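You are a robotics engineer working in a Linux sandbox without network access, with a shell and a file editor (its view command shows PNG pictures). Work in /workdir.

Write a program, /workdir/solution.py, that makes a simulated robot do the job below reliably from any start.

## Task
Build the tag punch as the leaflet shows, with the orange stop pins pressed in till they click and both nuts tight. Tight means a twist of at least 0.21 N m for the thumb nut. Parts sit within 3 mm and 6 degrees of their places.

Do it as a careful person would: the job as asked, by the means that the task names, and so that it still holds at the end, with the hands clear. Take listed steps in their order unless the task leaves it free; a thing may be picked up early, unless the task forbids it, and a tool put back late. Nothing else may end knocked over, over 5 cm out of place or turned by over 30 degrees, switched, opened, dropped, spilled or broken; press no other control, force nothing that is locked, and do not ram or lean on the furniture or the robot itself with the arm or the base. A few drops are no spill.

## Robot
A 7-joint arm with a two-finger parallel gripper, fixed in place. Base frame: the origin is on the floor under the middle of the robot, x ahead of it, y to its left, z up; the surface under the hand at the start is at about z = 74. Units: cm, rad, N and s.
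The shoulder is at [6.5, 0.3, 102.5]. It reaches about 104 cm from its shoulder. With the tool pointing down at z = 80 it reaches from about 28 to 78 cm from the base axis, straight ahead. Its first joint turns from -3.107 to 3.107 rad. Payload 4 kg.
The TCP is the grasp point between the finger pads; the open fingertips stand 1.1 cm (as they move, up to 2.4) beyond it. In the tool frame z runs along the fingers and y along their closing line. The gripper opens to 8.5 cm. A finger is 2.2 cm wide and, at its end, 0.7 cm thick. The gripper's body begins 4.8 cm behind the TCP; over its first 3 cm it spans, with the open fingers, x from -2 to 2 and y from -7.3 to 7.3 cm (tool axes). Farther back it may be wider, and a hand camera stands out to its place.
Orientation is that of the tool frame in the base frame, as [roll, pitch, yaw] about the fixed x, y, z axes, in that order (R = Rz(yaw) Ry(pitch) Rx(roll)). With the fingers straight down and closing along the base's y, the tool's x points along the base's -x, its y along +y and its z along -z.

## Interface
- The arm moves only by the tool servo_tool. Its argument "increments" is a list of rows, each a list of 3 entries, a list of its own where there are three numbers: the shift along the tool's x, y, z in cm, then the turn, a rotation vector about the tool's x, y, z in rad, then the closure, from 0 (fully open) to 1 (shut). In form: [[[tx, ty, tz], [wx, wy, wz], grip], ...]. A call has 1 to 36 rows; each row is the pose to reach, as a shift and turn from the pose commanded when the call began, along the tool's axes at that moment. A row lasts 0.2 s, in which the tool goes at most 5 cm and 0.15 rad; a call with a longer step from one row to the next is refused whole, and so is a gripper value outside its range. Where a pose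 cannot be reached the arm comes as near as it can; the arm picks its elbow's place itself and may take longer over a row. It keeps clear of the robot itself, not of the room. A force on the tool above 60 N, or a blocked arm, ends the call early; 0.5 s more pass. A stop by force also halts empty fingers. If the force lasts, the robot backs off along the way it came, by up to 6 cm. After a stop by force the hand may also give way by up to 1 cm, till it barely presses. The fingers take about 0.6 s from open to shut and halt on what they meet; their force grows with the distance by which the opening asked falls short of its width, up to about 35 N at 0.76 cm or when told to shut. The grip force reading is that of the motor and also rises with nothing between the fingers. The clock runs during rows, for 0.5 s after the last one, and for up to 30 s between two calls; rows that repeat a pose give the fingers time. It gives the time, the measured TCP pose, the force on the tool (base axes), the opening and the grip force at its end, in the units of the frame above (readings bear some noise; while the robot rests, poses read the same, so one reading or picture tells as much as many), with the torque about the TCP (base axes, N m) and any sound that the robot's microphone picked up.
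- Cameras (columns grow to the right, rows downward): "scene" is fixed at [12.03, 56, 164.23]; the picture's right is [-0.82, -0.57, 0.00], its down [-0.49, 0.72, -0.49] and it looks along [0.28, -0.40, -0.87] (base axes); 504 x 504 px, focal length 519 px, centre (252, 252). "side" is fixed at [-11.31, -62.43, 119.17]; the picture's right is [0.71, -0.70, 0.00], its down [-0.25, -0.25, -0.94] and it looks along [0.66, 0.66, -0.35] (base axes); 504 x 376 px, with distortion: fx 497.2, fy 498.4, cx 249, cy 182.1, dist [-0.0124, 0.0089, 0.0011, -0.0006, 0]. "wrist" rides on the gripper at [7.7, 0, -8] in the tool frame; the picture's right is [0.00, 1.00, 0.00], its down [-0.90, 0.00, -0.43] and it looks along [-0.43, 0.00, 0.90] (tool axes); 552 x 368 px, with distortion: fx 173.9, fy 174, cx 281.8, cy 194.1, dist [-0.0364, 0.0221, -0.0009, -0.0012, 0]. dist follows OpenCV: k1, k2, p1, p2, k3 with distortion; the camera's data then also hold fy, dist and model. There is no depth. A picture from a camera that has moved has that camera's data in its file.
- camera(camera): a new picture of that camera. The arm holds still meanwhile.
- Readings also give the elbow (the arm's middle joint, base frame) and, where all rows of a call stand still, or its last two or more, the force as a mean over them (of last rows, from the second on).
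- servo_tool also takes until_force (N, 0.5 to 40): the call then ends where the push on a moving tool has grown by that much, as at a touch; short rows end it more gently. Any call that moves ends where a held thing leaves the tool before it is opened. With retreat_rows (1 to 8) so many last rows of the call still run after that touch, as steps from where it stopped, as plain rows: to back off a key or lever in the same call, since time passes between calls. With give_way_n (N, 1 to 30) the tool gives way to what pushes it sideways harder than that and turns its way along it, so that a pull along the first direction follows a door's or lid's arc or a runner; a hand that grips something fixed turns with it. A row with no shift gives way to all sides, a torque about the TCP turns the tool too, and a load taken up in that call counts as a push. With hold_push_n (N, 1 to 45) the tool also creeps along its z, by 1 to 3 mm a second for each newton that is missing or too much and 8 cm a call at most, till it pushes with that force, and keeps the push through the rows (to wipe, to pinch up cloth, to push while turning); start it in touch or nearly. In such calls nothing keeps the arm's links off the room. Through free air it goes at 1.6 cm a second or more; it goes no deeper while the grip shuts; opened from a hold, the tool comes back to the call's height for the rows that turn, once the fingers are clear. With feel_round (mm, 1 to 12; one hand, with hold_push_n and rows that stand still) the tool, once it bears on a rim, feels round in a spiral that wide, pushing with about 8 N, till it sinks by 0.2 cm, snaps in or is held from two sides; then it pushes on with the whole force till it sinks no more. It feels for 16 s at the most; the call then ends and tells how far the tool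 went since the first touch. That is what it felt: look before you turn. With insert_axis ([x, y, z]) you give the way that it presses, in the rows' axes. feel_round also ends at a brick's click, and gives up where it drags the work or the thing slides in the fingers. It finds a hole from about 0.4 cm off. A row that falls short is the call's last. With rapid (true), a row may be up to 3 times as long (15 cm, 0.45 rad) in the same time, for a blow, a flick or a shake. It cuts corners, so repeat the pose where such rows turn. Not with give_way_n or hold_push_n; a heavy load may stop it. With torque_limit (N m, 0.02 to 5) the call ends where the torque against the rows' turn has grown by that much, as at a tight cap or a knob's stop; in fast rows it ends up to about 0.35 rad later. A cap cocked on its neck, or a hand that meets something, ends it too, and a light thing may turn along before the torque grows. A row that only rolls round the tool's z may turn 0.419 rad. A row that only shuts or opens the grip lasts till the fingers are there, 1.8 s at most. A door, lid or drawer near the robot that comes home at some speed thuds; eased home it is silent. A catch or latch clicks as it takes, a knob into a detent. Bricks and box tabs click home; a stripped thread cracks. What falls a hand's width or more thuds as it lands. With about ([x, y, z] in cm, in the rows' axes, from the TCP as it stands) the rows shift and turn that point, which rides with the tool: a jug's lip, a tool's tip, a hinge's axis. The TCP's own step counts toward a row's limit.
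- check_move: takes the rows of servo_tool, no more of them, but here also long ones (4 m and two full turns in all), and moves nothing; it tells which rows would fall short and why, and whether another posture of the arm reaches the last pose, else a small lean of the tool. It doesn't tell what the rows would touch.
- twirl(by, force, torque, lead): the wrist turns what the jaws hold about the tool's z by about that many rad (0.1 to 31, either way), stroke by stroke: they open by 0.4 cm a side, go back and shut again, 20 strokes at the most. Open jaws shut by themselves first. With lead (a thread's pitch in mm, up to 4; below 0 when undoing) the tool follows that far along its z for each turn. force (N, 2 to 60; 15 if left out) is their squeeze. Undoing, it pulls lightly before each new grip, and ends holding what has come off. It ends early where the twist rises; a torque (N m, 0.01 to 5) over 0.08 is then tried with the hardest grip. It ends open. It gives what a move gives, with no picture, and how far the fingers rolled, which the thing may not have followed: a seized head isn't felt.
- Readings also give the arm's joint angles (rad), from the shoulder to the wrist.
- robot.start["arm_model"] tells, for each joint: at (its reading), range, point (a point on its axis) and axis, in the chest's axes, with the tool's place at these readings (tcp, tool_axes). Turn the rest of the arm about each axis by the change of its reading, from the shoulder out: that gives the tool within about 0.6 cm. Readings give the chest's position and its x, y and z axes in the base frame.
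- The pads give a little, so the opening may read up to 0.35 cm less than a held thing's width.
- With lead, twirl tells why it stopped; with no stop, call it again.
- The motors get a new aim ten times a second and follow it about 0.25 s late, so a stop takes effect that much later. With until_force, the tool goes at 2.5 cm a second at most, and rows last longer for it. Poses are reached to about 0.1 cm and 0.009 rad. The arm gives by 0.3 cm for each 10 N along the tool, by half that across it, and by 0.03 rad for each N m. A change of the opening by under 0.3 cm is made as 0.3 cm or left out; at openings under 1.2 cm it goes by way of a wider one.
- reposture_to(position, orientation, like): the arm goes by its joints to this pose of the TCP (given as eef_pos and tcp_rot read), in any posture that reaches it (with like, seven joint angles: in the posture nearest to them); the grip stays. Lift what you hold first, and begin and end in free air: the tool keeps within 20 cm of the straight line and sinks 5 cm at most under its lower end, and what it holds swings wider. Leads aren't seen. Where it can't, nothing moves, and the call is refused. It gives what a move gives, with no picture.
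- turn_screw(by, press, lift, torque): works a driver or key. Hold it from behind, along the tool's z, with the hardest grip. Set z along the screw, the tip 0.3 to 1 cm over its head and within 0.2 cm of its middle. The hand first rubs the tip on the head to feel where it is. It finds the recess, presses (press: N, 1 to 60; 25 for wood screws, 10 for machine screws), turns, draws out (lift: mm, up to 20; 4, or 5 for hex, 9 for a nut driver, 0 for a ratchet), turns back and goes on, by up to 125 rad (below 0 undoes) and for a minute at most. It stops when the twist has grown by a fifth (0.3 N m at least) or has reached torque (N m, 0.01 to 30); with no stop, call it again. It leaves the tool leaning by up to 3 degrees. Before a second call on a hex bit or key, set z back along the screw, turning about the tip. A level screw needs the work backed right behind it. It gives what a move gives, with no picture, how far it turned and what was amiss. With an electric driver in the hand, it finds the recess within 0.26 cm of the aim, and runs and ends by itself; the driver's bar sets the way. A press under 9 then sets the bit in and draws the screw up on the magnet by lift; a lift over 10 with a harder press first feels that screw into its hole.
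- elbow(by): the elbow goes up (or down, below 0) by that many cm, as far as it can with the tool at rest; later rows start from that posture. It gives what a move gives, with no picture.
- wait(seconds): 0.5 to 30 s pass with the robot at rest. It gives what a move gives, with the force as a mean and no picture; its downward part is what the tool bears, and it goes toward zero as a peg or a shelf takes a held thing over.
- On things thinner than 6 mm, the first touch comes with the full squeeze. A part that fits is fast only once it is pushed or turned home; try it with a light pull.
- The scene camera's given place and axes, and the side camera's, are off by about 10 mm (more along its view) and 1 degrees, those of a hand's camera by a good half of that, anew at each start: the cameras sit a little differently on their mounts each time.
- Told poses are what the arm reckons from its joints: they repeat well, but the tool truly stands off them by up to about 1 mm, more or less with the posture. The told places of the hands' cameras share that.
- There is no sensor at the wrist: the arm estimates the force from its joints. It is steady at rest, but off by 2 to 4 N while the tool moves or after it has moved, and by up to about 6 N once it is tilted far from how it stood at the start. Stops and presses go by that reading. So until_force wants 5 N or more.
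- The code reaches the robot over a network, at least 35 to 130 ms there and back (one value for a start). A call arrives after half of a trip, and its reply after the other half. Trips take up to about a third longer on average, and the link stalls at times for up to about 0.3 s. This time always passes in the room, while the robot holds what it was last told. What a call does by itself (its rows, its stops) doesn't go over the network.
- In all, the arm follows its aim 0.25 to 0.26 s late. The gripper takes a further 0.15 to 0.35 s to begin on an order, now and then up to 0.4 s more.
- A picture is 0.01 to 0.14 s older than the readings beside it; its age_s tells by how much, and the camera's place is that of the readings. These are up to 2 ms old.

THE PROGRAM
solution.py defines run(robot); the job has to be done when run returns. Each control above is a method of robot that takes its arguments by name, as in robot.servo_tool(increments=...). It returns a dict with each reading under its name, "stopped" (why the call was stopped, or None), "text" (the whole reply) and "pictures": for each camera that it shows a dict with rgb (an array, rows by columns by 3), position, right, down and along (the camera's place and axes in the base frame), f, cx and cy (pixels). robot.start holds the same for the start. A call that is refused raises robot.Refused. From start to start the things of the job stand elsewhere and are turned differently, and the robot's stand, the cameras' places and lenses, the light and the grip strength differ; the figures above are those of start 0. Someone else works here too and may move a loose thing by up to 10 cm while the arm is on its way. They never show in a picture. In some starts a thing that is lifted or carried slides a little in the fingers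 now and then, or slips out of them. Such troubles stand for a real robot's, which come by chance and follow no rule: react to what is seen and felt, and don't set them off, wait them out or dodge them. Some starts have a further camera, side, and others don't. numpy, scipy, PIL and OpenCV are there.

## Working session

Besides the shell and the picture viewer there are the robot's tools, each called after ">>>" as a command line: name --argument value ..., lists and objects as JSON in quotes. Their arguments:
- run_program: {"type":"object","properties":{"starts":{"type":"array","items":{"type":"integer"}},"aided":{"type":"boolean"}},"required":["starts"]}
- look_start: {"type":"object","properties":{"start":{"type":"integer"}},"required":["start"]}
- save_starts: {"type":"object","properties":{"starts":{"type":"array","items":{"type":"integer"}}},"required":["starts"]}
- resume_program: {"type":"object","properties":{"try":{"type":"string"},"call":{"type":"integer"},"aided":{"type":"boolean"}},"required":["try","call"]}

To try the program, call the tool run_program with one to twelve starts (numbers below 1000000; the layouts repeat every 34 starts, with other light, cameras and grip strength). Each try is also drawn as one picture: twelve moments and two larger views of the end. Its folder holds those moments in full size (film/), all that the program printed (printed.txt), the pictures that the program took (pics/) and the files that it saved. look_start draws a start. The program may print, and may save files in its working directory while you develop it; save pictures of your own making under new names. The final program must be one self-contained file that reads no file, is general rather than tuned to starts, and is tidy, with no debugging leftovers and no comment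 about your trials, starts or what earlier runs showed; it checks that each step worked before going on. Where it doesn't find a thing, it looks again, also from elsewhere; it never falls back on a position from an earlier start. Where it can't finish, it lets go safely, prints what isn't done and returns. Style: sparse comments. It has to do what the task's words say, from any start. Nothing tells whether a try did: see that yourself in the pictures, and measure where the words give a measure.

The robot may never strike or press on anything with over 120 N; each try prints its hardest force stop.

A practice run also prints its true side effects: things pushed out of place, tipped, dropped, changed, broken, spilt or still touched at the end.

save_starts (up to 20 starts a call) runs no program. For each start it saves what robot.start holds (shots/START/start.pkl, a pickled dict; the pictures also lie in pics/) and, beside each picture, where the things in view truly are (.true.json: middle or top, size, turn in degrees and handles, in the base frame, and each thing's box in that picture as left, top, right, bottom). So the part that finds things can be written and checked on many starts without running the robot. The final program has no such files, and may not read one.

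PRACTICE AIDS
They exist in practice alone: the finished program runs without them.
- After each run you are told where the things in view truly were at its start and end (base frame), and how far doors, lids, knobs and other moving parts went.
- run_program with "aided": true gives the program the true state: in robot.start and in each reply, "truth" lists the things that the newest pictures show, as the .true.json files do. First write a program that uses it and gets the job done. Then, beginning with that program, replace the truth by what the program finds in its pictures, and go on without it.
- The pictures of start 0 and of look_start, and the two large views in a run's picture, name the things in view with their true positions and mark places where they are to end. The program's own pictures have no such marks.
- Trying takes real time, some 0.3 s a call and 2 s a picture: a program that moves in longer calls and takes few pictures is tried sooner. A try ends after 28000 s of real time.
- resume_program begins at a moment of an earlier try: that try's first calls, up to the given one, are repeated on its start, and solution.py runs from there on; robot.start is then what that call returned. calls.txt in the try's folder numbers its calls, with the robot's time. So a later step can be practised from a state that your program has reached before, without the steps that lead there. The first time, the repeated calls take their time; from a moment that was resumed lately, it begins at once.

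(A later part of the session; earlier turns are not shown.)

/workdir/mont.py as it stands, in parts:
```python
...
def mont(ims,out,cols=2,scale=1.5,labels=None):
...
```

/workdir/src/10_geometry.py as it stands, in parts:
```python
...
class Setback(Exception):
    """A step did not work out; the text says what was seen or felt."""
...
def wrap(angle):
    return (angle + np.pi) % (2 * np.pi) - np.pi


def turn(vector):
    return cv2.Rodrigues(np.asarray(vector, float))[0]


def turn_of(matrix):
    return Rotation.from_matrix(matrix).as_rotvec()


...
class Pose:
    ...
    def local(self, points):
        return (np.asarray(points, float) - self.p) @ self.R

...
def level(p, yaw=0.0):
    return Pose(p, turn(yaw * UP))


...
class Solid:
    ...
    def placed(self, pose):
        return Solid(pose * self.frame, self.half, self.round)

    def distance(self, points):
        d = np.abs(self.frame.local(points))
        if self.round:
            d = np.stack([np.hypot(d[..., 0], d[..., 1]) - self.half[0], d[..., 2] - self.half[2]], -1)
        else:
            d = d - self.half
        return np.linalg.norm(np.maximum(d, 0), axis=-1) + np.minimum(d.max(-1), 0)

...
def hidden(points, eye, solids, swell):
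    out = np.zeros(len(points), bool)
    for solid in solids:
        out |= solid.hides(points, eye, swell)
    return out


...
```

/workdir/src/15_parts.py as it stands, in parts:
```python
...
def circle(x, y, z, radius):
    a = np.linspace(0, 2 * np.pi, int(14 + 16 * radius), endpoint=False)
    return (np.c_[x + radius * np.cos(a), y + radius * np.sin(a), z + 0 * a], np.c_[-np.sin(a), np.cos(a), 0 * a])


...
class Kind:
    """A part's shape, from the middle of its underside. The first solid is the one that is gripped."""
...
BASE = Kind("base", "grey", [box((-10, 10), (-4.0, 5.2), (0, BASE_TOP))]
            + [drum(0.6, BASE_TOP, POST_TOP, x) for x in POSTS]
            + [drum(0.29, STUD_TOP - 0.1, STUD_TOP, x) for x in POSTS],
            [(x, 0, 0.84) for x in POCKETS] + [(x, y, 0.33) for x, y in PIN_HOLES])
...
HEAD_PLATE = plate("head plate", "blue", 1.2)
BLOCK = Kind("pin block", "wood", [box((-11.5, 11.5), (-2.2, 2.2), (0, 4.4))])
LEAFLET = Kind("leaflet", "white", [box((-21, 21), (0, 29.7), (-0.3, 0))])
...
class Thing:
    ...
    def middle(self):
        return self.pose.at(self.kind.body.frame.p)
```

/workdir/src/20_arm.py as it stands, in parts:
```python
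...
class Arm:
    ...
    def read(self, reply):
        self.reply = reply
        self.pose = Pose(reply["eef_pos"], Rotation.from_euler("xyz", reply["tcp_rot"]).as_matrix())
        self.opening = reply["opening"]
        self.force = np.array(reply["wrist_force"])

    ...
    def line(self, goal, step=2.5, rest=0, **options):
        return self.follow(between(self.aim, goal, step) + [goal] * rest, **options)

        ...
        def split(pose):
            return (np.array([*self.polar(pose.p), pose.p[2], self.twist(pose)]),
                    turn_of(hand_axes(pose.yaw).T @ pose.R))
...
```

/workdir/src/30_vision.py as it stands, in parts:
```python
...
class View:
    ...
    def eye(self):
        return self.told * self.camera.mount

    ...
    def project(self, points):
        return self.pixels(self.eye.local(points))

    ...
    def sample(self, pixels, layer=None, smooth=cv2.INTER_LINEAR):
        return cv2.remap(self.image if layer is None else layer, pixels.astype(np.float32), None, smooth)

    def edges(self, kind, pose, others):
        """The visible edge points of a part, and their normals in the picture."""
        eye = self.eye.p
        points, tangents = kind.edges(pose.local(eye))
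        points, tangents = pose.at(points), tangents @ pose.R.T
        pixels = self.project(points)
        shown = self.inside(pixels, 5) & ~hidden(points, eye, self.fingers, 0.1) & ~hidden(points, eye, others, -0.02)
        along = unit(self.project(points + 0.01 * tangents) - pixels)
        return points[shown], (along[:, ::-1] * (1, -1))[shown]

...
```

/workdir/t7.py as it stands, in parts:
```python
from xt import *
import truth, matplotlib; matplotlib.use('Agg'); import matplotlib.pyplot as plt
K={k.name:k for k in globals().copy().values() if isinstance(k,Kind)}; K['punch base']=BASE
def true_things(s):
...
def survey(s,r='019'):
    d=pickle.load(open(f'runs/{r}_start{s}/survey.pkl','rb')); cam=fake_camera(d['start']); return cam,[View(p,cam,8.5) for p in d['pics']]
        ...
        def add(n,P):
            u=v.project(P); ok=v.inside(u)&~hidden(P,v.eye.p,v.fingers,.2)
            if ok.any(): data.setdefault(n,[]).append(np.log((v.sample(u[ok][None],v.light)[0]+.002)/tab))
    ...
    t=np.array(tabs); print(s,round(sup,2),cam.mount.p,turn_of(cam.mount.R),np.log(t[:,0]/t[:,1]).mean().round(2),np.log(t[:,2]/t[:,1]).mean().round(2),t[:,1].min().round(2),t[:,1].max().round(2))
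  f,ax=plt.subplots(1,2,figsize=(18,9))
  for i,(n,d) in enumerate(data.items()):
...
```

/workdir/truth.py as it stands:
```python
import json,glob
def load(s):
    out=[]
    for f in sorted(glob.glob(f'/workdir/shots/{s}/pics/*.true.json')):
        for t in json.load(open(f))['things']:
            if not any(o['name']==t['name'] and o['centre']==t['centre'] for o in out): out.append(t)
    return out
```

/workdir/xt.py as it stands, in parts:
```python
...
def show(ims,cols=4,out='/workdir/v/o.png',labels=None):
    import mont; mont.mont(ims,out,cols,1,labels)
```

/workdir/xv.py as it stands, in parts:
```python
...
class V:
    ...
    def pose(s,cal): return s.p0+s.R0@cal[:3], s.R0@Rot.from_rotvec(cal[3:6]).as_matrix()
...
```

```bash
cd /workdir && ls runs/019_start1 runs/019_start1/pics | head -40; python3 - <<'E'
from truth import load
import json
t=load(1)
print(type(t))
print(json.dumps(t,default=str)[:5000])
E
nproc; free -g
```

```text
runs/019_start1:
calls.txt
film
film.png
pics
printed.txt
solution.py
survey.pkl

runs/019_start1/pics:
000_scene.json
000_scene.png
000_side.json
000_side.png
000_wrist.json
000_wrist.png
006_wrist.json
006_wrist.png
008_wrist.json
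008_wrist.png
010_wrist.json
010_wrist.png
013_wrist.json
013_wrist.png
015_wrist.json
015_wrist.png
017_wrist.json
017_wrist.png
020_wrist.json
020_wrist.png
022_wrist.json
022_wrist.png
025_wrist.json
025_wrist.png
027_wrist.json
027_wrist.png
<class 'list'>
[{"name": "punch base", "centre": [35.4, 39.0, 80.1], "size": [20.0, 9.2, 12.1], "yaw": -45.0, "tilt": 0, "foot_top_z": [74.0, 86.1], "box": [172, 168, 267, 286]}, {"name": "die plate", "centre": [8.9, 55.1, 75.6], "size": [19.4, 4.0, 0.8], "yaw": 43.0, "tilt": 0, "foot_top_z": [75.2, 76.0], "box": [73, 145, 168, 183]}, {"name": "stripper plate", "centre": [54.9, 13.5, 75.6], "size": [19.4, 4.0, 0.8], "yaw": 69.0, "tilt": 0, "foot_top_z": [75.2, 76.0], "box": [239, 326, 336, 431]}, {"name": "punch plate", "centre": [3.5, 60.8, 75.6], "size": [19.4, 4.0, 0.8], "yaw": 43.0, "tilt": 0, "foot_top_z": [75.2, 76.0], "box": [63, 128, 155, 163]}, {"name": "head plate", "centre": [65.3, 8.6, 75.7], "size": [19.4, 4.0, 1.2], "yaw": -94.0, "tilt": 13, "foot_top_z": [74.0, 77.4], "box": [321, 356, 384, 494]}, {"name": "die button", "centre": [34.6, 11.8, 74.9], "size": [1.6, 1.6, 1.8], "yaw": 154.0, "tilt": 0, "foot_top_z": [74.0, 75.8], "box": [151, 348, 163, 362]}, {"name": "hole punch", "centre": [30.3, 28.4, 76.4], "size": [1.3, 1.3, 4.8], "yaw": -148.0, "tilt": 0, "foot_top_z": [74.0, 78.8], "box": [165, 256, 173, 278]}, {"name": "die button", "centre": [38.3, 24.5, 74.9], "size": [1.6, 1.6, 1.8], "yaw": 82.0, "tilt": 0, "foot_top_z": [74.0, 75.8], "box": [202, 293, 212, 303]}, {"name": "hole punch", "centre": [16.5, 33.7, 76.4], "size": [1.3, 1.3, 4.8], "yaw": -113.0, "tilt": 0, "foot_top_z": [74.0, 78.8], "box": [104, 221, 113, 243]}, {"name": "die button", "centre": [45.0, 46.9, 74.9], "size": [1.6, 1.6, 1.8], "yaw": -75.0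, "tilt": 0, "foot_top_z": [74.0, 75.8], "box": [274, 216, 283, 228]}, {"name": "hole punch", "centre": [63.2, 33.6, 76.4], "size": [1.3, 1.3, 4.8], "yaw": 31.0, "tilt": 0, "foot_top_z": [74.0, 78.8], "box": [362, 273, 371, 296]}, {"name": "spacer collar", "centre": [35.1, 21.5, 74.4], "size": [2.4, 2.4, 0.8], "yaw": 107.0, "tilt": 0, "foot_top_z": [74.0, 74.8], "box": [175, 304, 190, 318]}, {"name": "rubber spring", "centre": [39.4, 47.5, 75.2], "size": [2.8, 2.8, 2.4], "yaw": 32.0, "tilt": 0, "foot_top_z": [74.0, 76.4], "box": [244, 205, 258, 222]}, {"name": "washer", "centre": [30.7, 58.3, 75.3], "size": [2.4, 2.4, 0.4], "yaw": -58.0, "tilt": 0, "foot_top_z": [75.1, 75.5], "box": [219, 169, 230, 177]}, {"name": "spacer collar", "centre": [28.2, 22.6, 74.4], "size": [2.4, 2.4, 0.8], "yaw": 117.0, "tilt": 0, "foot_top_z": [74.0, 74.8], "box": [139, 291, 154, 304]}, {"name": "rubber spring", "centre": [25.0, 66.2, 75.2], "size": [2.8, 2.8, 2.4], "yaw": 149.0, "tilt": 0, "foot_top_z": [74.0, 76.4], "box": [204, 141, 217, 156]}]
2
               total        used        free      shared  buff/cache   available
Mem:               3           0           3           0           0           3
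Swap:              0           0           0
```

```bash
cd /workdir && python3 - <<'E'
import pickle,cv2,numpy as np,mont
d=pickle.load(open('runs/019_start1/survey.pkl','rb'))
ims=[d['start']['pictures']['scene']['rgb']]+[p['rgb'] for p in d['pics']]
mont.mont([cv2.resize(np.asarray(i)[...,::-1].copy(),(552,368)) if k==0 else np.asarray(i)[...,::-1].copy() for k,i in enumerate(ims)],'v/o.png',3,1.0)
E
python3 - <<'E'
import sys; sys.path.insert(0,'/workdir')
from truth import load
for t in load(1): print(t['name'],t['centre'],t['size'],t['yaw'],t['tilt'])
E
```

```text
punch base [35.4, 39.0, 80.1] [20.0, 9.2, 12.1] -45.0 0
die plate [8.9, 55.1, 75.6] [19.4, 4.0, 0.8] 43.0 0
stripper plate [54.9, 13.5, 75.6] [19.4, 4.0, 0.8] 69.0 0
punch plate [3.5, 60.8, 75.6] [19.4, 4.0, 0.8] 43.0 0
head plate [65.3, 8.6, 75.7] [19.4, 4.0, 1.2] -94.0 13
die button [34.6, 11.8, 74.9] [1.6, 1.6, 1.8] 154.0 0
hole punch [30.3, 28.4, 76.4] [1.3, 1.3, 4.8] -148.0 0
die button [38.3, 24.5, 74.9] [1.6, 1.6, 1.8] 82.0 0
hole punch [16.5, 33.7, 76.4] [1.3, 1.3, 4.8] -113.0 0
die button [45.0, 46.9, 74.9] [1.6, 1.6, 1.8] -75.0 0
hole punch [63.2, 33.6, 76.4] [1.3, 1.3, 4.8] 31.0 0
spacer collar [35.1, 21.5, 74.4] [2.4, 2.4, 0.8] 107.0 0
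rubber spring [39.4, 47.5, 75.2] [2.8, 2.8, 2.4] 32.0 0
washer [30.7, 58.3, 75.3] [2.4, 2.4, 0.4] -58.0 0
spacer collar [28.2, 22.6, 74.4] [2.4, 2.4, 0.8] 117.0 0
rubber spring [25.0, 66.2, 75.2] [2.8, 2.8, 2.4] 149.0 0
```

View /workdir/v/o.png

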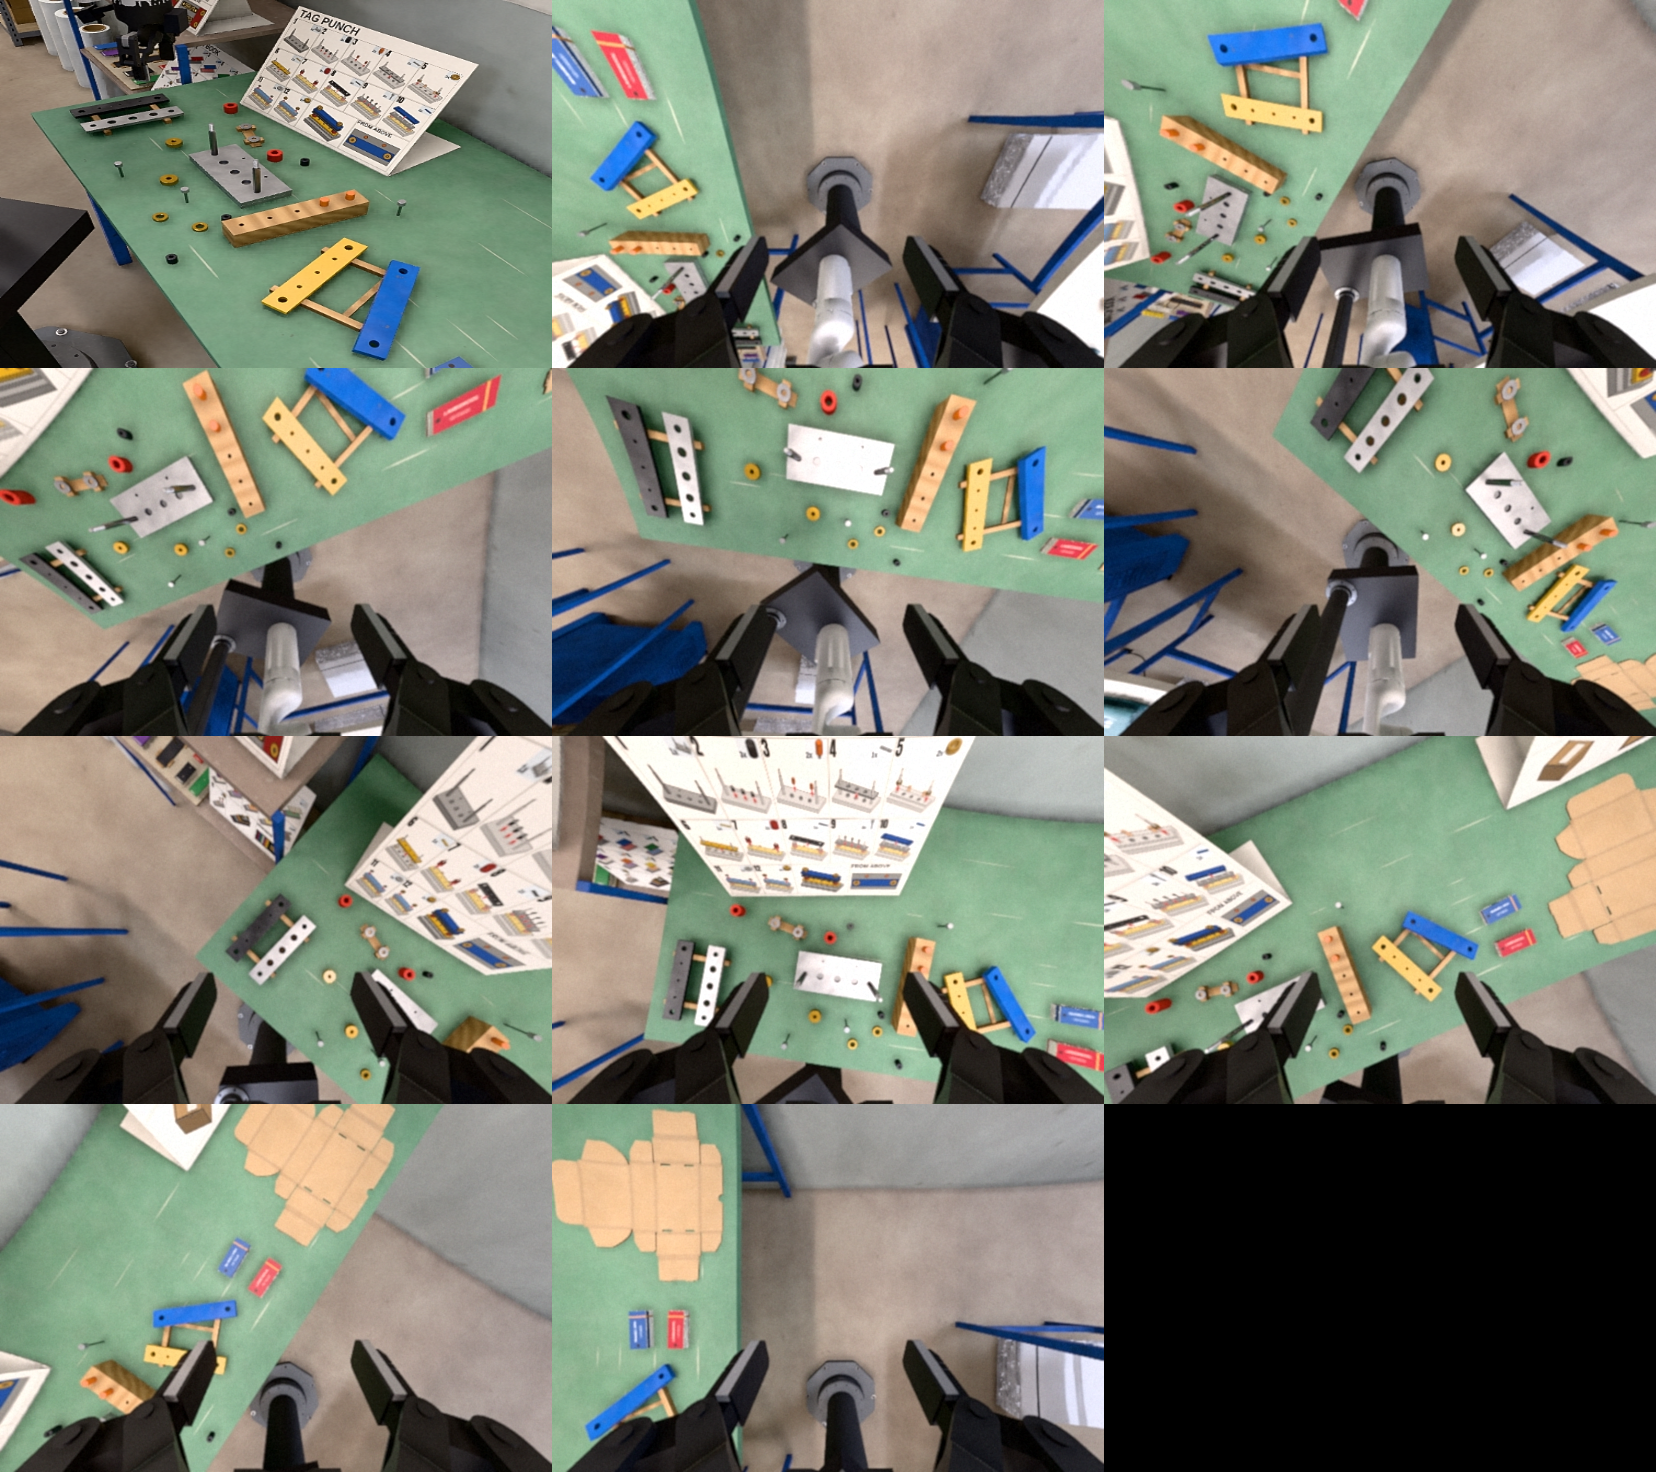

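```bash
cd /workdir && python3 - <<'E'
s=open('t7.py').read()
s=s.replace("import truth, matplotlib; matplotlib.use('Agg'); import matplotlib.pyplot as plt","import truth")
i=s.index("  f,ax=plt.subplots")
s=s[:i]+'''  for n,d in data.items():
    d=np.vstack(d); a,b,l=d[:,0]-d[:,1],d[:,2]-d[:,1],d[:,1]
    print(f'{n:15s}',len(d),*[np.percentile(x,[3,15,50,85,97]).round(2) for x in (a,b,l)])
'''
open('t7.py','w').write(s)
E
python3 t7.py; python3 - <<'E'
import sys; sys.path.insert(0,'/workdir')
import json,glob,collections
from truth import load
c=collections.Counter()
for s in range(34):
    print(s,len(load(s)),end='; ')
    for t in load(s): c[t['name']]+=1
print(c)
E
```

```text
1 0.89 [-0.312 -0.257  0.798] [0.    0.005 0.001] -0.52 -0.45 0.33 0.54
2 0.92 [ 0.143 -0.342 -0.01 ] [ 0.008 -0.009 -0.   ] -0.64 -0.48 0.14 0.3
3 0.88 [-0.255  0.131  0.054] [-0.002  0.006  0.001] -0.74 -0.41 0.3 0.53
4 0.92 [-0.355  0.003 -0.425] [-0.008 -0.    -0.002] -0.61 -0.48 0.22 0.44
5 0.92 [-0.54   0.261 -0.374] [-0.004 -0.004 -0.006] -0.62 -0.57 0.19 0.34
6 0.93 [-0.251 -0.126  0.174] [-0.004 -0.001  0.008] -0.65 -0.61 0.22 0.31
8 0.92 [-0.893  0.494 -0.405] [-0.005  0.003 -0.   ] -0.67 -0.48 0.21 0.38
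10 0.91 [0.134 0.196 0.66 ] [ 0.008 -0.003 -0.002] -0.53 -0.65 0.23 0.45
16 0.94 [-0.052 -0.775 -0.308] [ 0.002 -0.007  0.001] -0.8 -0.5 0.11 0.25
base            436 [0.48 0.62 0.65 0.7  0.75] [0.22 0.43 0.46 0.5  0.55] [-1.48  0.01  0.51  1.02  1.44]
stripper plate  487 [0.8  0.91 1.04 1.13 1.21] [-1.95 -1.48 -0.94 -0.56 -0.36] [0.37 0.49 0.66 0.86 1.02]
head plate      256 [-2.81 -2.33 -1.58 -0.53  0.  ] [1.32 1.62 1.85 1.94 2.  ] [-0.96 -0.81 -0.64 -0.37 -0.03]
die button      1157 [0.01 0.09 0.2  0.46 0.59] [-0.01  0.08  0.17  0.35  0.47] [-2.73 -2.2  -1.29 -0.7  -0.33]
hole punch      913 [0.47 0.53 0.6  0.66 0.7 ] [0.34 0.39 0.43 0.48 0.51] [-0.02  0.15  0.51  0.93  1.17]
spacer collar   1005 [0.55 0.73 0.9  1.06 1.16] [-2.08 -1.59 -1.   -0.52 -0.15] [-1.12 -0.66 -0.17  0.42  0.89]
table           12253 [-0.29 -0.07  0.    0.06  0.18] [-0.22 -0.06  0.    0.04  0.09] [-1.1  -0.42  0.01  0.21  0.33]
die plate       364 [0.59 0.62 0.66 0.72 0.79] [0.4  0.43 0.46 0.52 0.56] [-0.35  0.05  0.52  1.1   1.56]
rubber spring   822 [1.68 2.18 2.77 3.2  3.6 ] [-0.32 -0.2  -0.07  0.04  0.11] [-2.54 -2.11 -1.57 -1.09 -0.73]
washer          429 [0.47 0.6  0.73 0.79 0.87] [0.24 0.31 0.37 0.43 0.47] [-0.69 -0.44 -0.07  0.4   1.01]
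punch plate     319 [0.53 0.6  0.67 0.73 0.79] [0.36 0.43 0.49 0.59 0.7 ] [-2.75 -2.42 -1.73 -1.02 -0.66]
0 16; 1 16; 2 16; 3 16; 4 16; 5 16; 6 16; 7 16; 8 16; 9 16; 10 16; 11 16; 12 16; 13 16; 14 16; 15 16; 16 16; 17 16; 18 16; 19 16; 20 16; 21 16; 22 16; 23 16; 24 16; 25 16; 26 16; 27 16; 28 16; 29 16; 30 16; 31 16; 32 16; 33 16; Counter({'die button': 102, 'hole punch': 102, 'spacer collar': 68, 'rubber spring': 68, 'punch base': 34, 'die plate': 34, 'stripper plate': 34, 'punch plate': 34, 'head plate': 34, 'washer': 34})
```

```bash
cd /workdir && cat > t8.py <<'E'
from t7 import *
zs=set()
for s in range(34):
    T=truth.load(s); zs.add(T[0]['foot_top_z'][0])
    o=[]
    for t in T:
        x,y=t['centre'][0]-6.5,t['centre'][1]-.3; r=np.hypot(x,y)
        if 'plate' in t['name'] and (r>68 or t['tilt']>2): o.append(f"{t['name'][:5]} r{r:.0f} rel{np.degrees(wrap(2*(np.radians(t['yaw'])-np.arctan2(y,x)))/2):.0f} t{t['tilt']} z{t['foot_top_z'][0]-74:.1f}-{t['foot_top_z'][1]-74:.1f}")
        elif r>71: o.append(f"{t['name'].split()[-1]} r{r:.0f}")
        elif t['tilt']>2: o.append(f"{t['name']} TILT{t['tilt']}")
    print(s,*o,sep=' | ')
print(zs)
# colour clouds
img=np.full((800,1600,3),255,np.uint8)
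for s in (1,2,3,4,5,6,8,10,16):
    cam,vs=survey(s)
    for v in vs[1:9]:
        im=v.light; g=(im[...,1]>1.35*im[...,0])&(im[...,1]>1.2*im[...,2])&(im[...,1]>.04)
        if g.mean()<.15: continue
        tab=np.median(im[g],0)
        w=((im+.002)/tab*(.52,1,.63))**(1/2.2); S=w.sum(2)
        a,b,l=(w[...,0]-w[...,1])/S,(w[...,2]-w[...,1])/S,S/3
        sm=cv2.dilate(a,np.ones((3,3)))-cv2.erode(a,np.ones((3,3)))+cv2.dilate(b,np.ones((3,3)))-cv2.erode(b,np.ones((3,3)))<.06
        sm[230:]=False
        col=np.clip(w[sm][:,::-1]*150,0,235)
        X=np.clip(300+a[sm]*800,0,799).astype(int)
        img[np.clip(400-b[sm]*800,0,799).astype(int),X]=col
        img[np.clip(780-l[sm]*350,0,799).astype(int),X+800]=col
for k in np.arange(-.3,.61,.1):
    for o in (0,800): cv2.line(img,(int(300+k*800)+o,0),(int(300+k*800)+o,799),(0,0,0) if abs(k)<.01 else (200,200,200),1)
for k in np.arange(-.4,.41,.1): cv2.line(img,(0,int(400-k*800)),(799,int(400-k*800)),(0,0,0) if abs(k)<.01 else (200,200,200),1)
for k in np.arange(0,2.1,.5): cv2.line(img,(800,int(780-k*350)),(1599,int(780-k*350)),(200,200,200),1)
cv2.imwrite('v/o.png',img)
E
python3 t8.py
```

```text
0 | head  r53 rel4 t7 z0.0-3.1
1 | head  r59 rel78 t13 z0.0-3.4
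2 | head  r45 rel41 t6 z0.0-3.1 | collar r75
3 | head  r58 rel7 t26 z0.0-2.8 | button r72 | collar r72 | washer r76 | spring r84
4 | head  r60 rel74 t18 z0.0-2.4 | punch r78 | spring r79
5 | punch r68 rel-62 t0 z1.2-2.0 | head  r47 rel63 t6 z0.0-3.4 | washer r78
6 | punch r72 rel-39 t0 z1.2-2.0 | head  r59 rel80 t4 z0.0-2.5
7 | punch r71 rel-38 t0 z1.2-2.0 | head  r77 rel30 t0 z0.0-1.2 | washer r74
8 | die p r73 rel-39 t0 z1.2-2.0 | punch r78 rel-43 t0 z1.2-2.0 | washer r74
9
10 | die p r72 rel-43 t0 z1.2-2.0 | punch r77 rel-47 t0 z1.2-2.0 | head  r71 rel9 t6 z0.0-3.4 | punch r73 | washer r77 | spring r85
11 | punch r74 rel-54 t0 z1.2-2.0 | head  r62 rel53 t4 z0.0-2.7 | washer r74
12 | punch r73 rel-55 t0 z1.2-2.0
13 | die p r70 rel-43 t0 z1.2-2.0 | punch r75 rel-47 t0 z1.2-2.0
14 | punch r69 rel-37 t0 z1.2-2.0 | head  r65 rel-3 t19 z0.0-2.4
15
16 | head  r59 rel-80 t4 z0.0-2.4
17 | punch r73 rel-48 t0 z1.2-2.0 | collar r84 | washer r79
18 | punch r73 rel-50 t0 z1.2-2.0
19 | collar r81
20 | head  r58 rel-4 t4 z0.0-2.5 | hole punch TILT3
21 | punch r70 rel-62 t0 z1.2-2.0 | head  r72 rel-6 t2 z0.0-1.8 | punch r79 | punch r76 | collar r78 | washer r74
22 | punch r71 rel-43 t0 z1.2-2.0
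23 | head  r63 rel-19 t6 z0.0-3.1 | collar r76
24 | punch r69 rel-48 t0 z1.2-2.0 | head  r56 rel66 t12 z0.0-3.1 | washer r75
25 | punch r72
26 | punch r70 rel-37 t0 z1.2-2.0 | spring r81
27
28 | head  r53 rel67 t5 z0.0-2.8
29
30 | die p r70 rel-42 t0 z1.2-2.0 | punch r75 rel-46 t0 z1.2-2.0 | head  r72 rel58 t0 z0.0-1.2 | washer r75 | spring r74
31 | collar r74
32 | punch r71 rel-56 t0 z1.2-2.0 | head  r61 rel79 t5 z0.0-2.7 | washer r74
33 | die p r69 rel-48 t0 z1.2-2.0 | punch r75 rel-52 t0 z1.2-2.0 | head  r68 rel44 t7 z0.0-2.6 | punch r72 | washer r78
{74.0}
```

View /workdir/v/o.png

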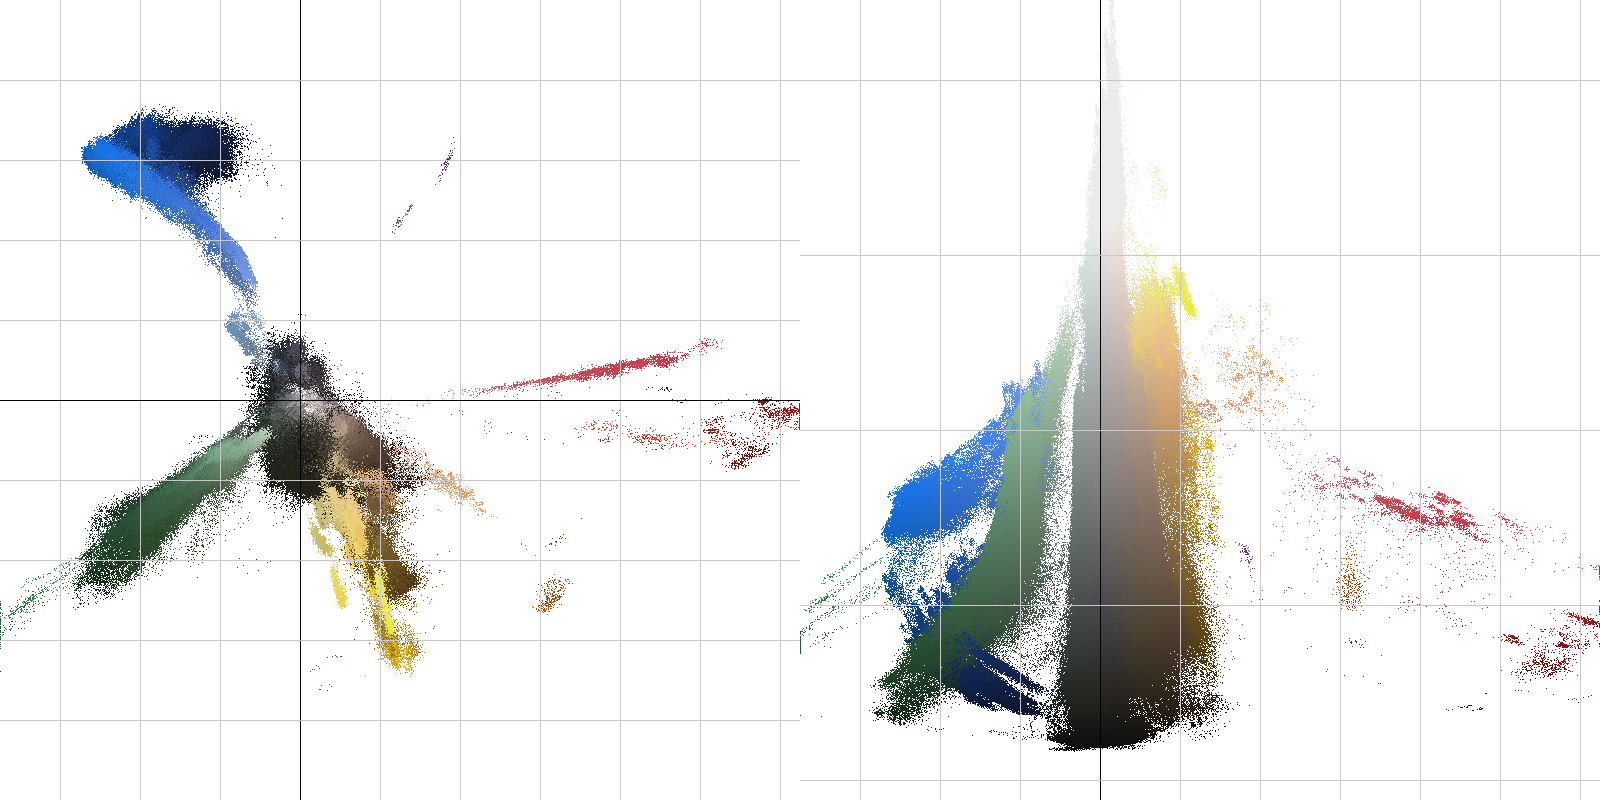

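```bash
cd /workdir
cat > src/40_plan.py <<'E'


# ---------------------------------------------------------------- finding things by colour

HUES = {"green": (195, 250, 0.04), "yellow": (262, 298, 0.08), "wood": (298, 323, 0.07),
        "orange": (320, 345, 0.13), "red": (343, 375, 0.14), "blue": (100, 165, 0.10)}


def ramp(value, low, high):
    return np.clip((value - low) / (high - low), 0, 1)


def colour_layers(light):
    """How much each pixel is of each colour. The green table top serves as the reference."""
    red, green, blue = light.transpose(2, 0, 1)
    mat = (green > 1.35 * red) & (green > 1.2 * blue) & (green > 0.04)
    reference = np.median(light[mat], 0) if mat.mean() > 0.01 else np.array([0.16, 0.3, 0.19])
    red, green, blue = (((light + 0.002) / reference * (0.52, 1, 0.63)) ** (1 / 2.2)).transpose(2, 0, 1)
    total = red + green + blue
    a, b = (red - green) / total, (blue - green) / total
    hue, strength = np.degrees(np.arctan2(b, a)), np.hypot(a, b)
    layers = {name: ((hue - low) % 360 < high - low) * ramp(strength, 0.7 * least, 1.3 * least)
              for name, (low, high, least) in HUES.items()}
    layers["grey"] = ramp(strength, 0.075, 0.04) * ramp(total, 1.8, 2.3)
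    layers["white"] = ramp(strength, 0.06, 0.04) * ramp(total, 2.6, 3.2)
    layers["black"] = ramp(strength, 0.2, 0.14) * ramp(total + 5 * np.minimum(strength, 0.08), 2.45, 1.85)
    return {name: layer.astype(np.float32) for name, layer in layers.items()}


class Plan:
    """Pictures laid over one another, as maps of a level above the table."""

    def __init__(self, views, middle, span, step, screens=()):
        self.step = step
        steps = np.arange(-span, span, step)
        self.cells = np.stack(np.meshgrid(middle[0] + steps, middle[1] + steps, [TABLE]), -1)[:, :, 0]
        self.views = [(view, colour_layers(view.light), view.clear_of(screens)) for view in views]

    def layer(self, colours, height):
        """The share of the pictures that show one of these colours at each place, and where any picture shows it."""
        total, weights = np.zeros((2, *self.cells.shape[:2]), np.float32)
        coarse = cv2.resize(self.cells, None, fx=0.25, fy=0.25) + height * UP
        for view, layers, clear in self.views:
            sight = view.eye.p - coarse
            sharp = (sight[..., 2] / np.linalg.norm(sight, axis=2) ** 2) ** 2
            pixels, sharp = (cv2.resize(x.astype(np.float32), total.shape[::-1]) for x in (view.project(coarse), sharp))
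            weight = view.sample(pixels, clear) * sharp
            total += weight * view.sample(pixels, sum(layers[colour] for colour in colours))
            weights += weight
        return total / np.maximum(weights, 1e-9), (weights > 1e-6).astype(np.float32)

    def stencil(self, solids, reach):
        """The distance of nearby cells from the outline of these solids, seen from above."""
        n = int(reach / self.step)
        grid = np.stack(np.meshgrid(*[np.arange(-n, n + 1) * self.step] * 2, [0.0]), -1)[:, :, 0]
        return np.min([solid.distance(grid + solid.frame.p[2] * UP) for solid in solids], 0)

    def table(self):
        green, _ = self.layer(["green"], 0)
        count, labels, stats, _ = cv2.connectedComponentsWithStats(
            cv2.morphologyEx((green > 0.5).astype(np.uint8), cv2.MORPH_OPEN, np.ones((5, 5))))
        if count < 2:
            raise Setback("the table is not in view")
        return cv2.convexHull(self.cells[labels == 1 + np.argmax(stats[1:, cv2.CC_STAT_AREA])][:, :2].astype(np.float32))

    def mask(self, outline):
        out = np.zeros(self.cells.shape[:2], np.uint8)
        cv2.fillConvexPoly(out, np.round((outline - self.cells[0, 0, :2]) / self.step).astype(np.int32), 1)
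        return out > 0

    def match(self, kind, rest, allowed):
        """Scores each place for a part that rests like this: its colour inside the outline, none around it."""
        height = rest.at((0, 0, kind.body.frame.p[2] if kind.plain else kind.height))[2]
        colour, seen = self.layer([kind.colour], height)
        upright = kind.round and rest.tilt < 0.5
        best, yaws = np.full(colour.shape, -1.0), np.zeros(colour.shape)
        for yaw in [0.0] if upright else np.arange(0, np.pi, 0.2 if kind.round else 0.065):
            solids = [solid.placed(level((0, 0, 0), yaw) * rest) for solid in kind.solids]
            gap = self.stencil(solids, kind.body.half[0] + kind.body.half[1] + (3 if kind.round else 1))
            score = 0
            for sign, part in ((1, gap < 0), (-1, (gap > 0.25) & (gap < 1.1))):
                kernel = (part / part.sum()).astype(np.float32)
                score += sign * cv2.filter2D(colour, -1, kernel) / np.maximum(cv2.filter2D(seen, -1, kernel), 0.7)
            yaws[score > best] = yaw
            best = np.maximum(best, score)
        return np.where(allowed, best, -1), yaws

    def peaks(self, kind, rest, allowed, count):
        score, yaws = self.match(kind, rest, allowed)
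        found = []
        for _ in range(count):
            at = np.unravel_index(np.argmax(score), score.shape)
            found.append((float(score[at]), level(self.cells[at], yaws[at]) * rest))
            score[np.linalg.norm(self.cells - self.cells[at], axis=2) < 2 * kind.body.half[0] + 0.5] = -1
        return found
E
python3 - <<'E'
s=open('/workdir/src/30_vision.py').read()
s=s.replace('''    def edges(self, kind, pose, others):
''','''    def clear_of(self, solids):
        """A layer that is 1 where neither the fingers nor these solids are in the picture."""
        height, width = self.image.shape[:2]
        pixels = np.stack(np.meshgrid(np.arange(1.5, width, 4), np.arange(1.5, height, 4)), -1)
        rays = np.dstack([(pixels - self.centre) / self.focus, np.ones(pixels.shape[:2])])
        ends = self.eye.at(200 * rays).reshape(-1, 3)
        clear = ~hidden(ends, self.eye.p, self.fingers + list(solids), 0.3)
        return cv2.resize(clear.reshape(pixels.shape[:2]).astype(np.float32), (width, height))

    def edges(self, kind, pose, others):
''')
open('/workdir/src/30_vision.py','w').write(s)
E
cat > t9.py <<'E'
from t7 import *
import time
PAL=dict(green=(60,120,60),yellow=(0,255,255),wood=(80,130,180),orange=(0,140,255),red=(0,0,255),blue=(255,60,0),grey=(190,190,190),black=(255,0,255))
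def paint(L): return np.clip(sum(L[k][...,None]*np.array(c) for k,c in PAL.items()),0,255).astype(np.uint8)
if __name__=='__main__':
  ims=[]
  for s,k in ((1,3),(2,2),(10,7),(16,2)):
    cam,vs=survey(s); v=vs[k]
    ims+=[v.image[...,::-1].astype(np.uint8),(paint(colour_layers(v.light))*(.25+.75*v.clear_of([])[...,None])).astype(np.uint8)]
  import mont; mont.mont([i[:300] for i in ims],'v/o.png',2,1.4)
E
python3 t9.py
```

```text
(no output)
```

View /workdir/v/o.png

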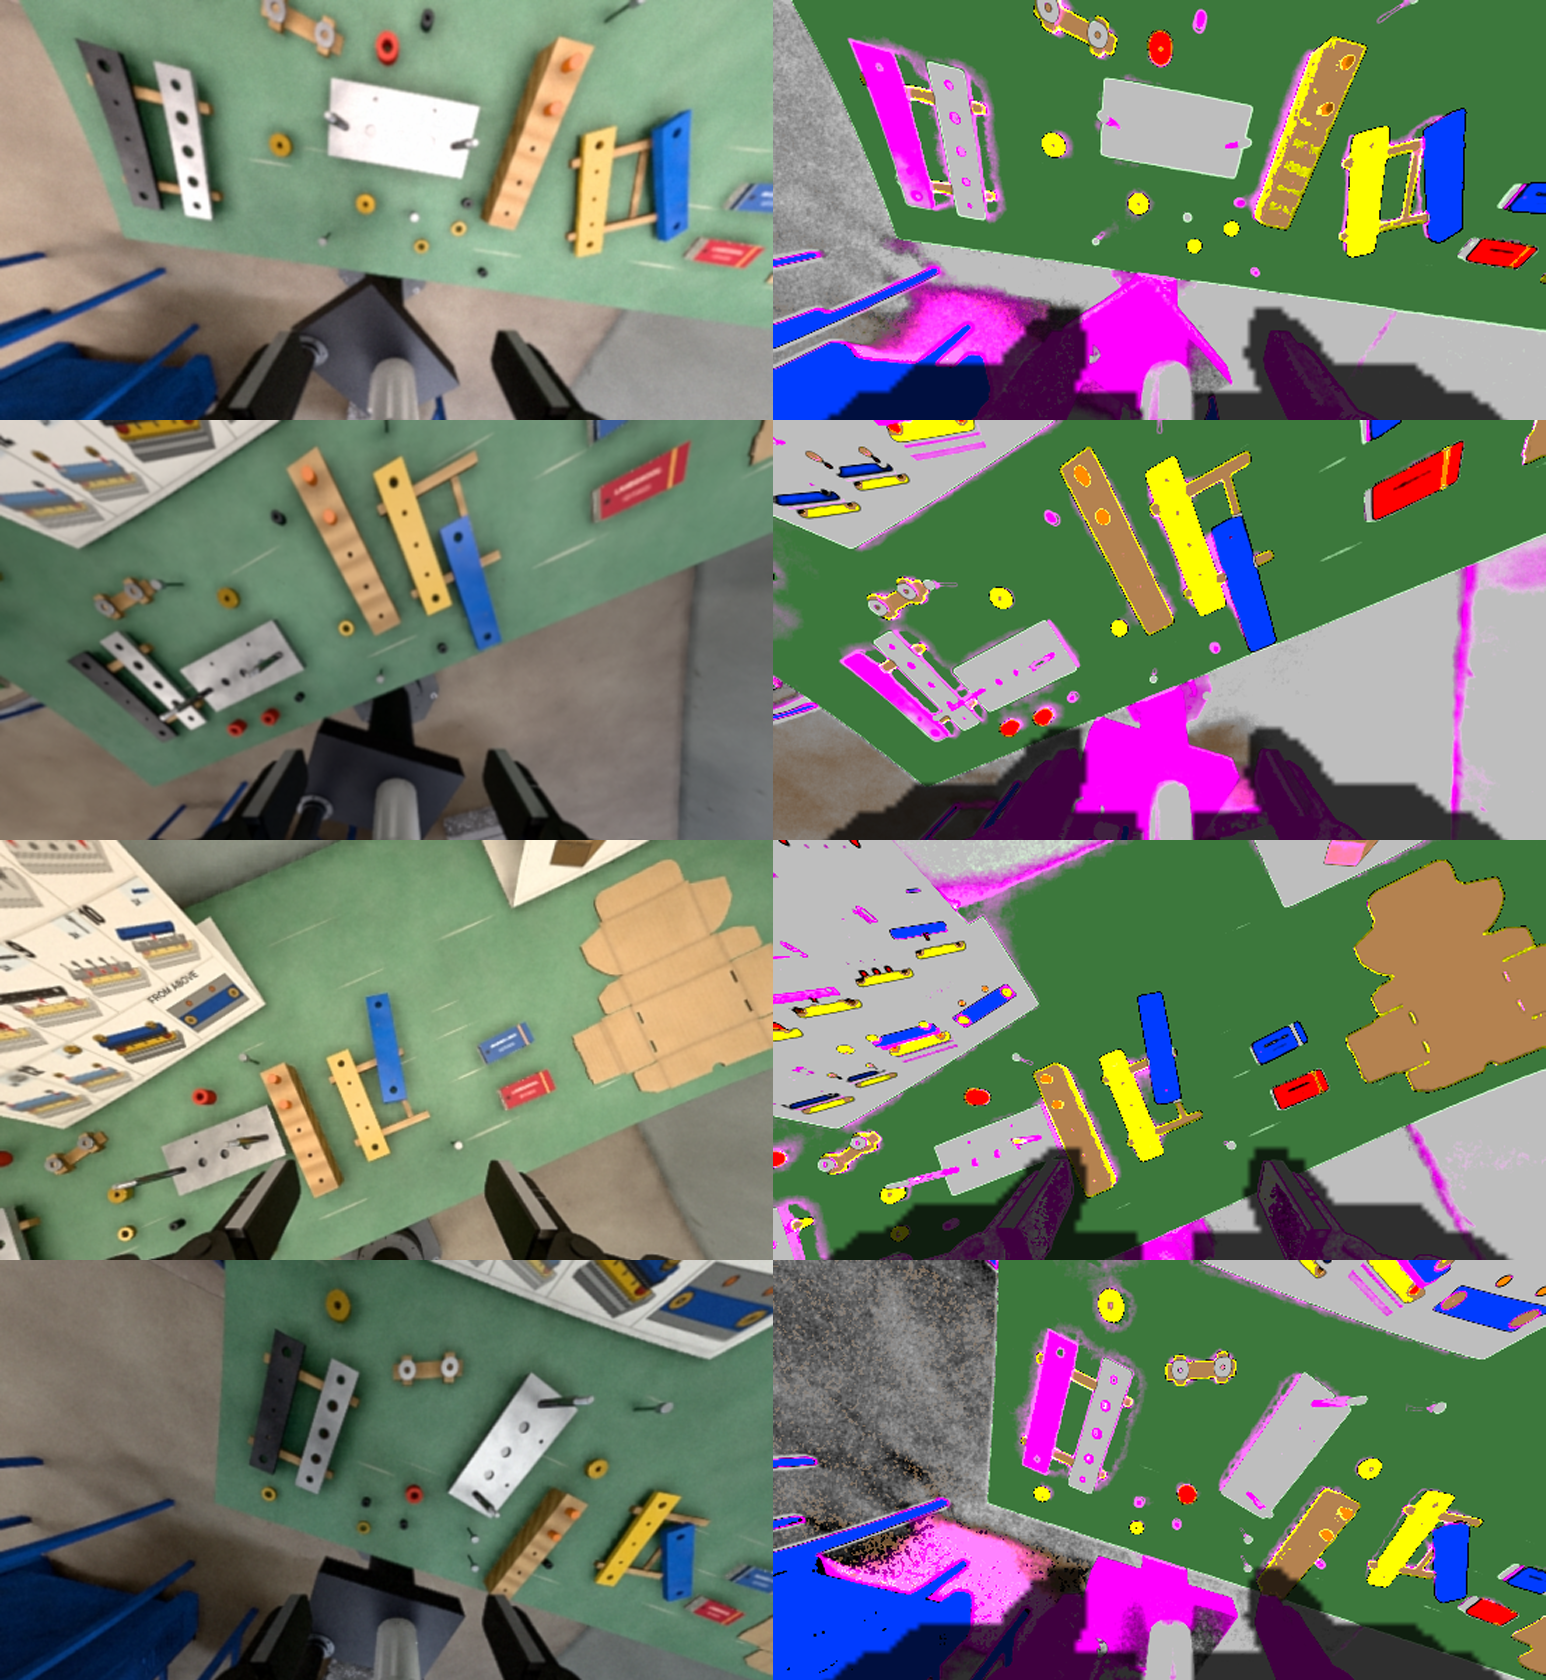

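```bash
cd /workdir && python3 - <<'E'
s=open('src/40_plan.py').read()
s=s.replace('''"orange": (320, 345, 0.13)''','''"orange": (318, 345, 0.11)''')
s=s.replace('''    layers["white"] =''','''    layers["timber"] = layers["wood"] + layers["yellow"]
    layers["white"] =''')
s=s.replace('''    def layer(self, colours, height):
        """The share of the pictures that show one of these colours at each place, and where any picture shows it."""''','''    def layer(self, colour, height):
        """The share of the pictures that show this colour at each place, and the places that are seen at all."""''')
s=s.replace("sum(layers[colour] for colour in colours)","layers[colour]").replace('self.layer(["green"], 0)','self.layer("green", 0)').replace("self.layer([kind.colour], height)","self.layer(kind.colour, height)")
s+='''
    def leaflet(self):
        """The white card that leans back from a line on the table."""
        slope = Pose(R=turn([1.05, 0, 0]))
        rows = [(y, self.layer("white", slope.at((0, y, 0))[2])[0]) for y in (0.8, 8, 16, 24)]
        rows.append((-1.5, 1 - self.layer("green", 0)[0]))
        n, across = int(30 / self.step), np.arange(-24.5, 25)
        best = (-np.inf, None)
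        for yaw in np.arange(0, 2 * np.pi, 0.06):
            score = 0
            for y, layer in rows:
                kernel = np.zeros((2 * n + 1, 2 * n + 1), np.float32)
                points = level((0, 0, 0), yaw).at([(x, y * (0.5 if y > 0 else 1), 0) for x in across])
                column, row = np.round(points[:, :2] / self.step).astype(int).T + n
                np.add.at(kernel, (row, column), np.where(np.abs(across) < 21, 1 / 42, -1 / 8) if y > 0 else -2 / 50)
                score += cv2.filter2D(layer, -1, kernel, borderType=cv2.BORDER_CONSTANT)
            at = np.unravel_index(np.argmax(score), score.shape)
            best = max(best, (score[at], level(self.cells[at], yaw) * slope), key=lambda entry: entry[0])
        return best
'''
open('src/40_plan.py','w').write(s)
s=open('src/15_parts.py').read()
s=s.replace('Kind("pin block", "wood"','Kind("pin block", "timber"')
open('src/15_parts.py','w').write(s)
E
cat > t10.py <<'E'
from t7 import *
import time
ims=[]
for s in (1,2,3,4,5,6,8,10,16):
    cam,vs=survey(s); T=true_things(s); t0=time.time()
    plan=Plan(vs,(35,10),85,.5); hull=plan.table(); t1=time.time()
    sc,lf=plan.leaflet(); t2=time.time()
    plan=Plan(vs,(35,10),85,.5,Thing(LEAFLET,lf).solids)
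    (sb,b),(sb2,_)=plan.peaks(BASE,Pose(),plan.mask(hull),2); t3=time.time()
    mid=b.at(BASE.body.frame.p*[1,1,0]); res=[]
    for flip in (0,np.pi):
        cam.mount=Pose()
        p,sup=fit(BASE,level(mid,b.yaw+flip)*Pose((0,-.6,0)),vs,[.5,.5,.01,.001,.001,.03],reaches=(8,6,4,3,2,1.5,1.5),calibrate=True); res.append((sup,p,cam.mount))
    sup,p,cam.mount=max(res,key=lambda r:r[0])
    lf2,ls=fit(LEAFLET,lf,vs,[1,.5,.5,.02,.001,.03],reaches=(8,6,4,3,2))
    print(s,'leaf %.2f %.2f'%(sc,ls),lf.local(lf2.p),turn_of(lf.R.T@lf2.R),'base %.2f %.2f'%(sb,sb2),[round(r[0],2) for r in res],T[0].pose.local(p.p),round(wrap(p.yaw-T[0].pose.yaw),3),cam.mount.p,'t %.1f %.1f %.1f %.1f'%(t1-t0,t2-t1,t3-t2,time.time()-t3))
    v=max(vs,key=lambda v:len(v.edges(LEAFLET,lf2,[])[0])); im=v.image[...,::-1].astype(np.uint8).copy()
    for u in v.project(v.edges(LEAFLET,lf2,[])[0]): cv2.circle(im,(int(u[0]),int(u[1])),1,(255,0,255),-1)
    H=hull[:,0]
    for a,c in zip(H,np.roll(H,1,0)):
        for u in v.project(np.c_[np.linspace(a,c,40),np.full(40,74)]): cv2.circle(im,(int(u[0]),int(u[1])),1,(0,255,255),-1)
    ims.append(im)
show(ims,3)
E
python3 t10.py
```

```text
1 leaf 2.90 0.97 [-0.25   0.116  0.71 ] [0.001 0.017 0.013] base 0.80 0.68 [0.48, 0.89] [-0.055 -0.014 -0.005] 0.001 [-0.315 -0.223  0.771] t 0.4 2.0 1.8 0.5
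2 leaf 3.35 0.89 [-0.469  0.685  0.017] [-0.001 -0.024 -0.017] base 0.88 0.61 [0.47, 0.92] [ 0.013  0.175 -0.007] -0.006 [ 0.147 -0.284 -0.066] t 0.4 2.0 1.6 0.5
3 leaf 2.50 0.97 [0.102 0.063 0.805] [ 0.008 -0.008 -0.011] base 0.87 0.58 [0.88, 0.45] [ 0.132 -0.01  -0.003] 0.001 [-0.256  0.145  0.045] t 0.3 1.9 1.6 0.5
4 leaf 2.87 0.96 [-0.096  0.323  0.34 ] [0.002 0.004 0.003] base 0.82 0.61 [0.92, 0.5] [ 0.025  0.145 -0.007] -0.007 [-0.356  0.031 -0.447] t 0.3 1.8 1.6 0.5
5 leaf 3.00 0.89 [-1.529  0.3    0.711] [-0.001 -0.028 -0.028] base 0.80 0.61 [0.48, 0.92] [-0.027  0.143 -0.005] -0.01 [-0.529  0.296 -0.409] t 0.3 1.9 1.6 0.4
6 leaf 2.80 0.97 [0.027 0.399 0.393] [ 0.    -0.002 -0.002] base 0.87 0.64 [0.46, 0.93] [-0.005  0.041 -0.005] -0.001 [-0.253 -0.104  0.156] t 0.3 1.9 1.6 0.5
8 leaf 2.55 0.86 [-1.382  0.147  0.468] [ 0.015 -0.013 -0.021] base 0.76 0.72 [0.44, 0.92] [ 0.016 -0.098 -0.008] -0.007 [-0.892  0.522 -0.428] t 0.3 1.8 1.6 0.5
10 leaf 2.52 0.97 [-0.074  0.318  0.358] [0.001 0.006 0.006] base 0.84 0.59 [0.47, 0.9] [ 0.095  0.037 -0.02 ] 0.006 [0.133 0.254 0.604] t 0.3 1.8 1.6 0.5
16 leaf 3.06 0.91 [-0.107  0.642 -0.168] [0.001 0.005 0.004] base 0.85 0.80 [0.94, 0.47] [-0.039 -0.063 -0.009] -0.004 [-0.048 -0.724 -0.349] t 0.3 1.9 1.6 0.5
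```

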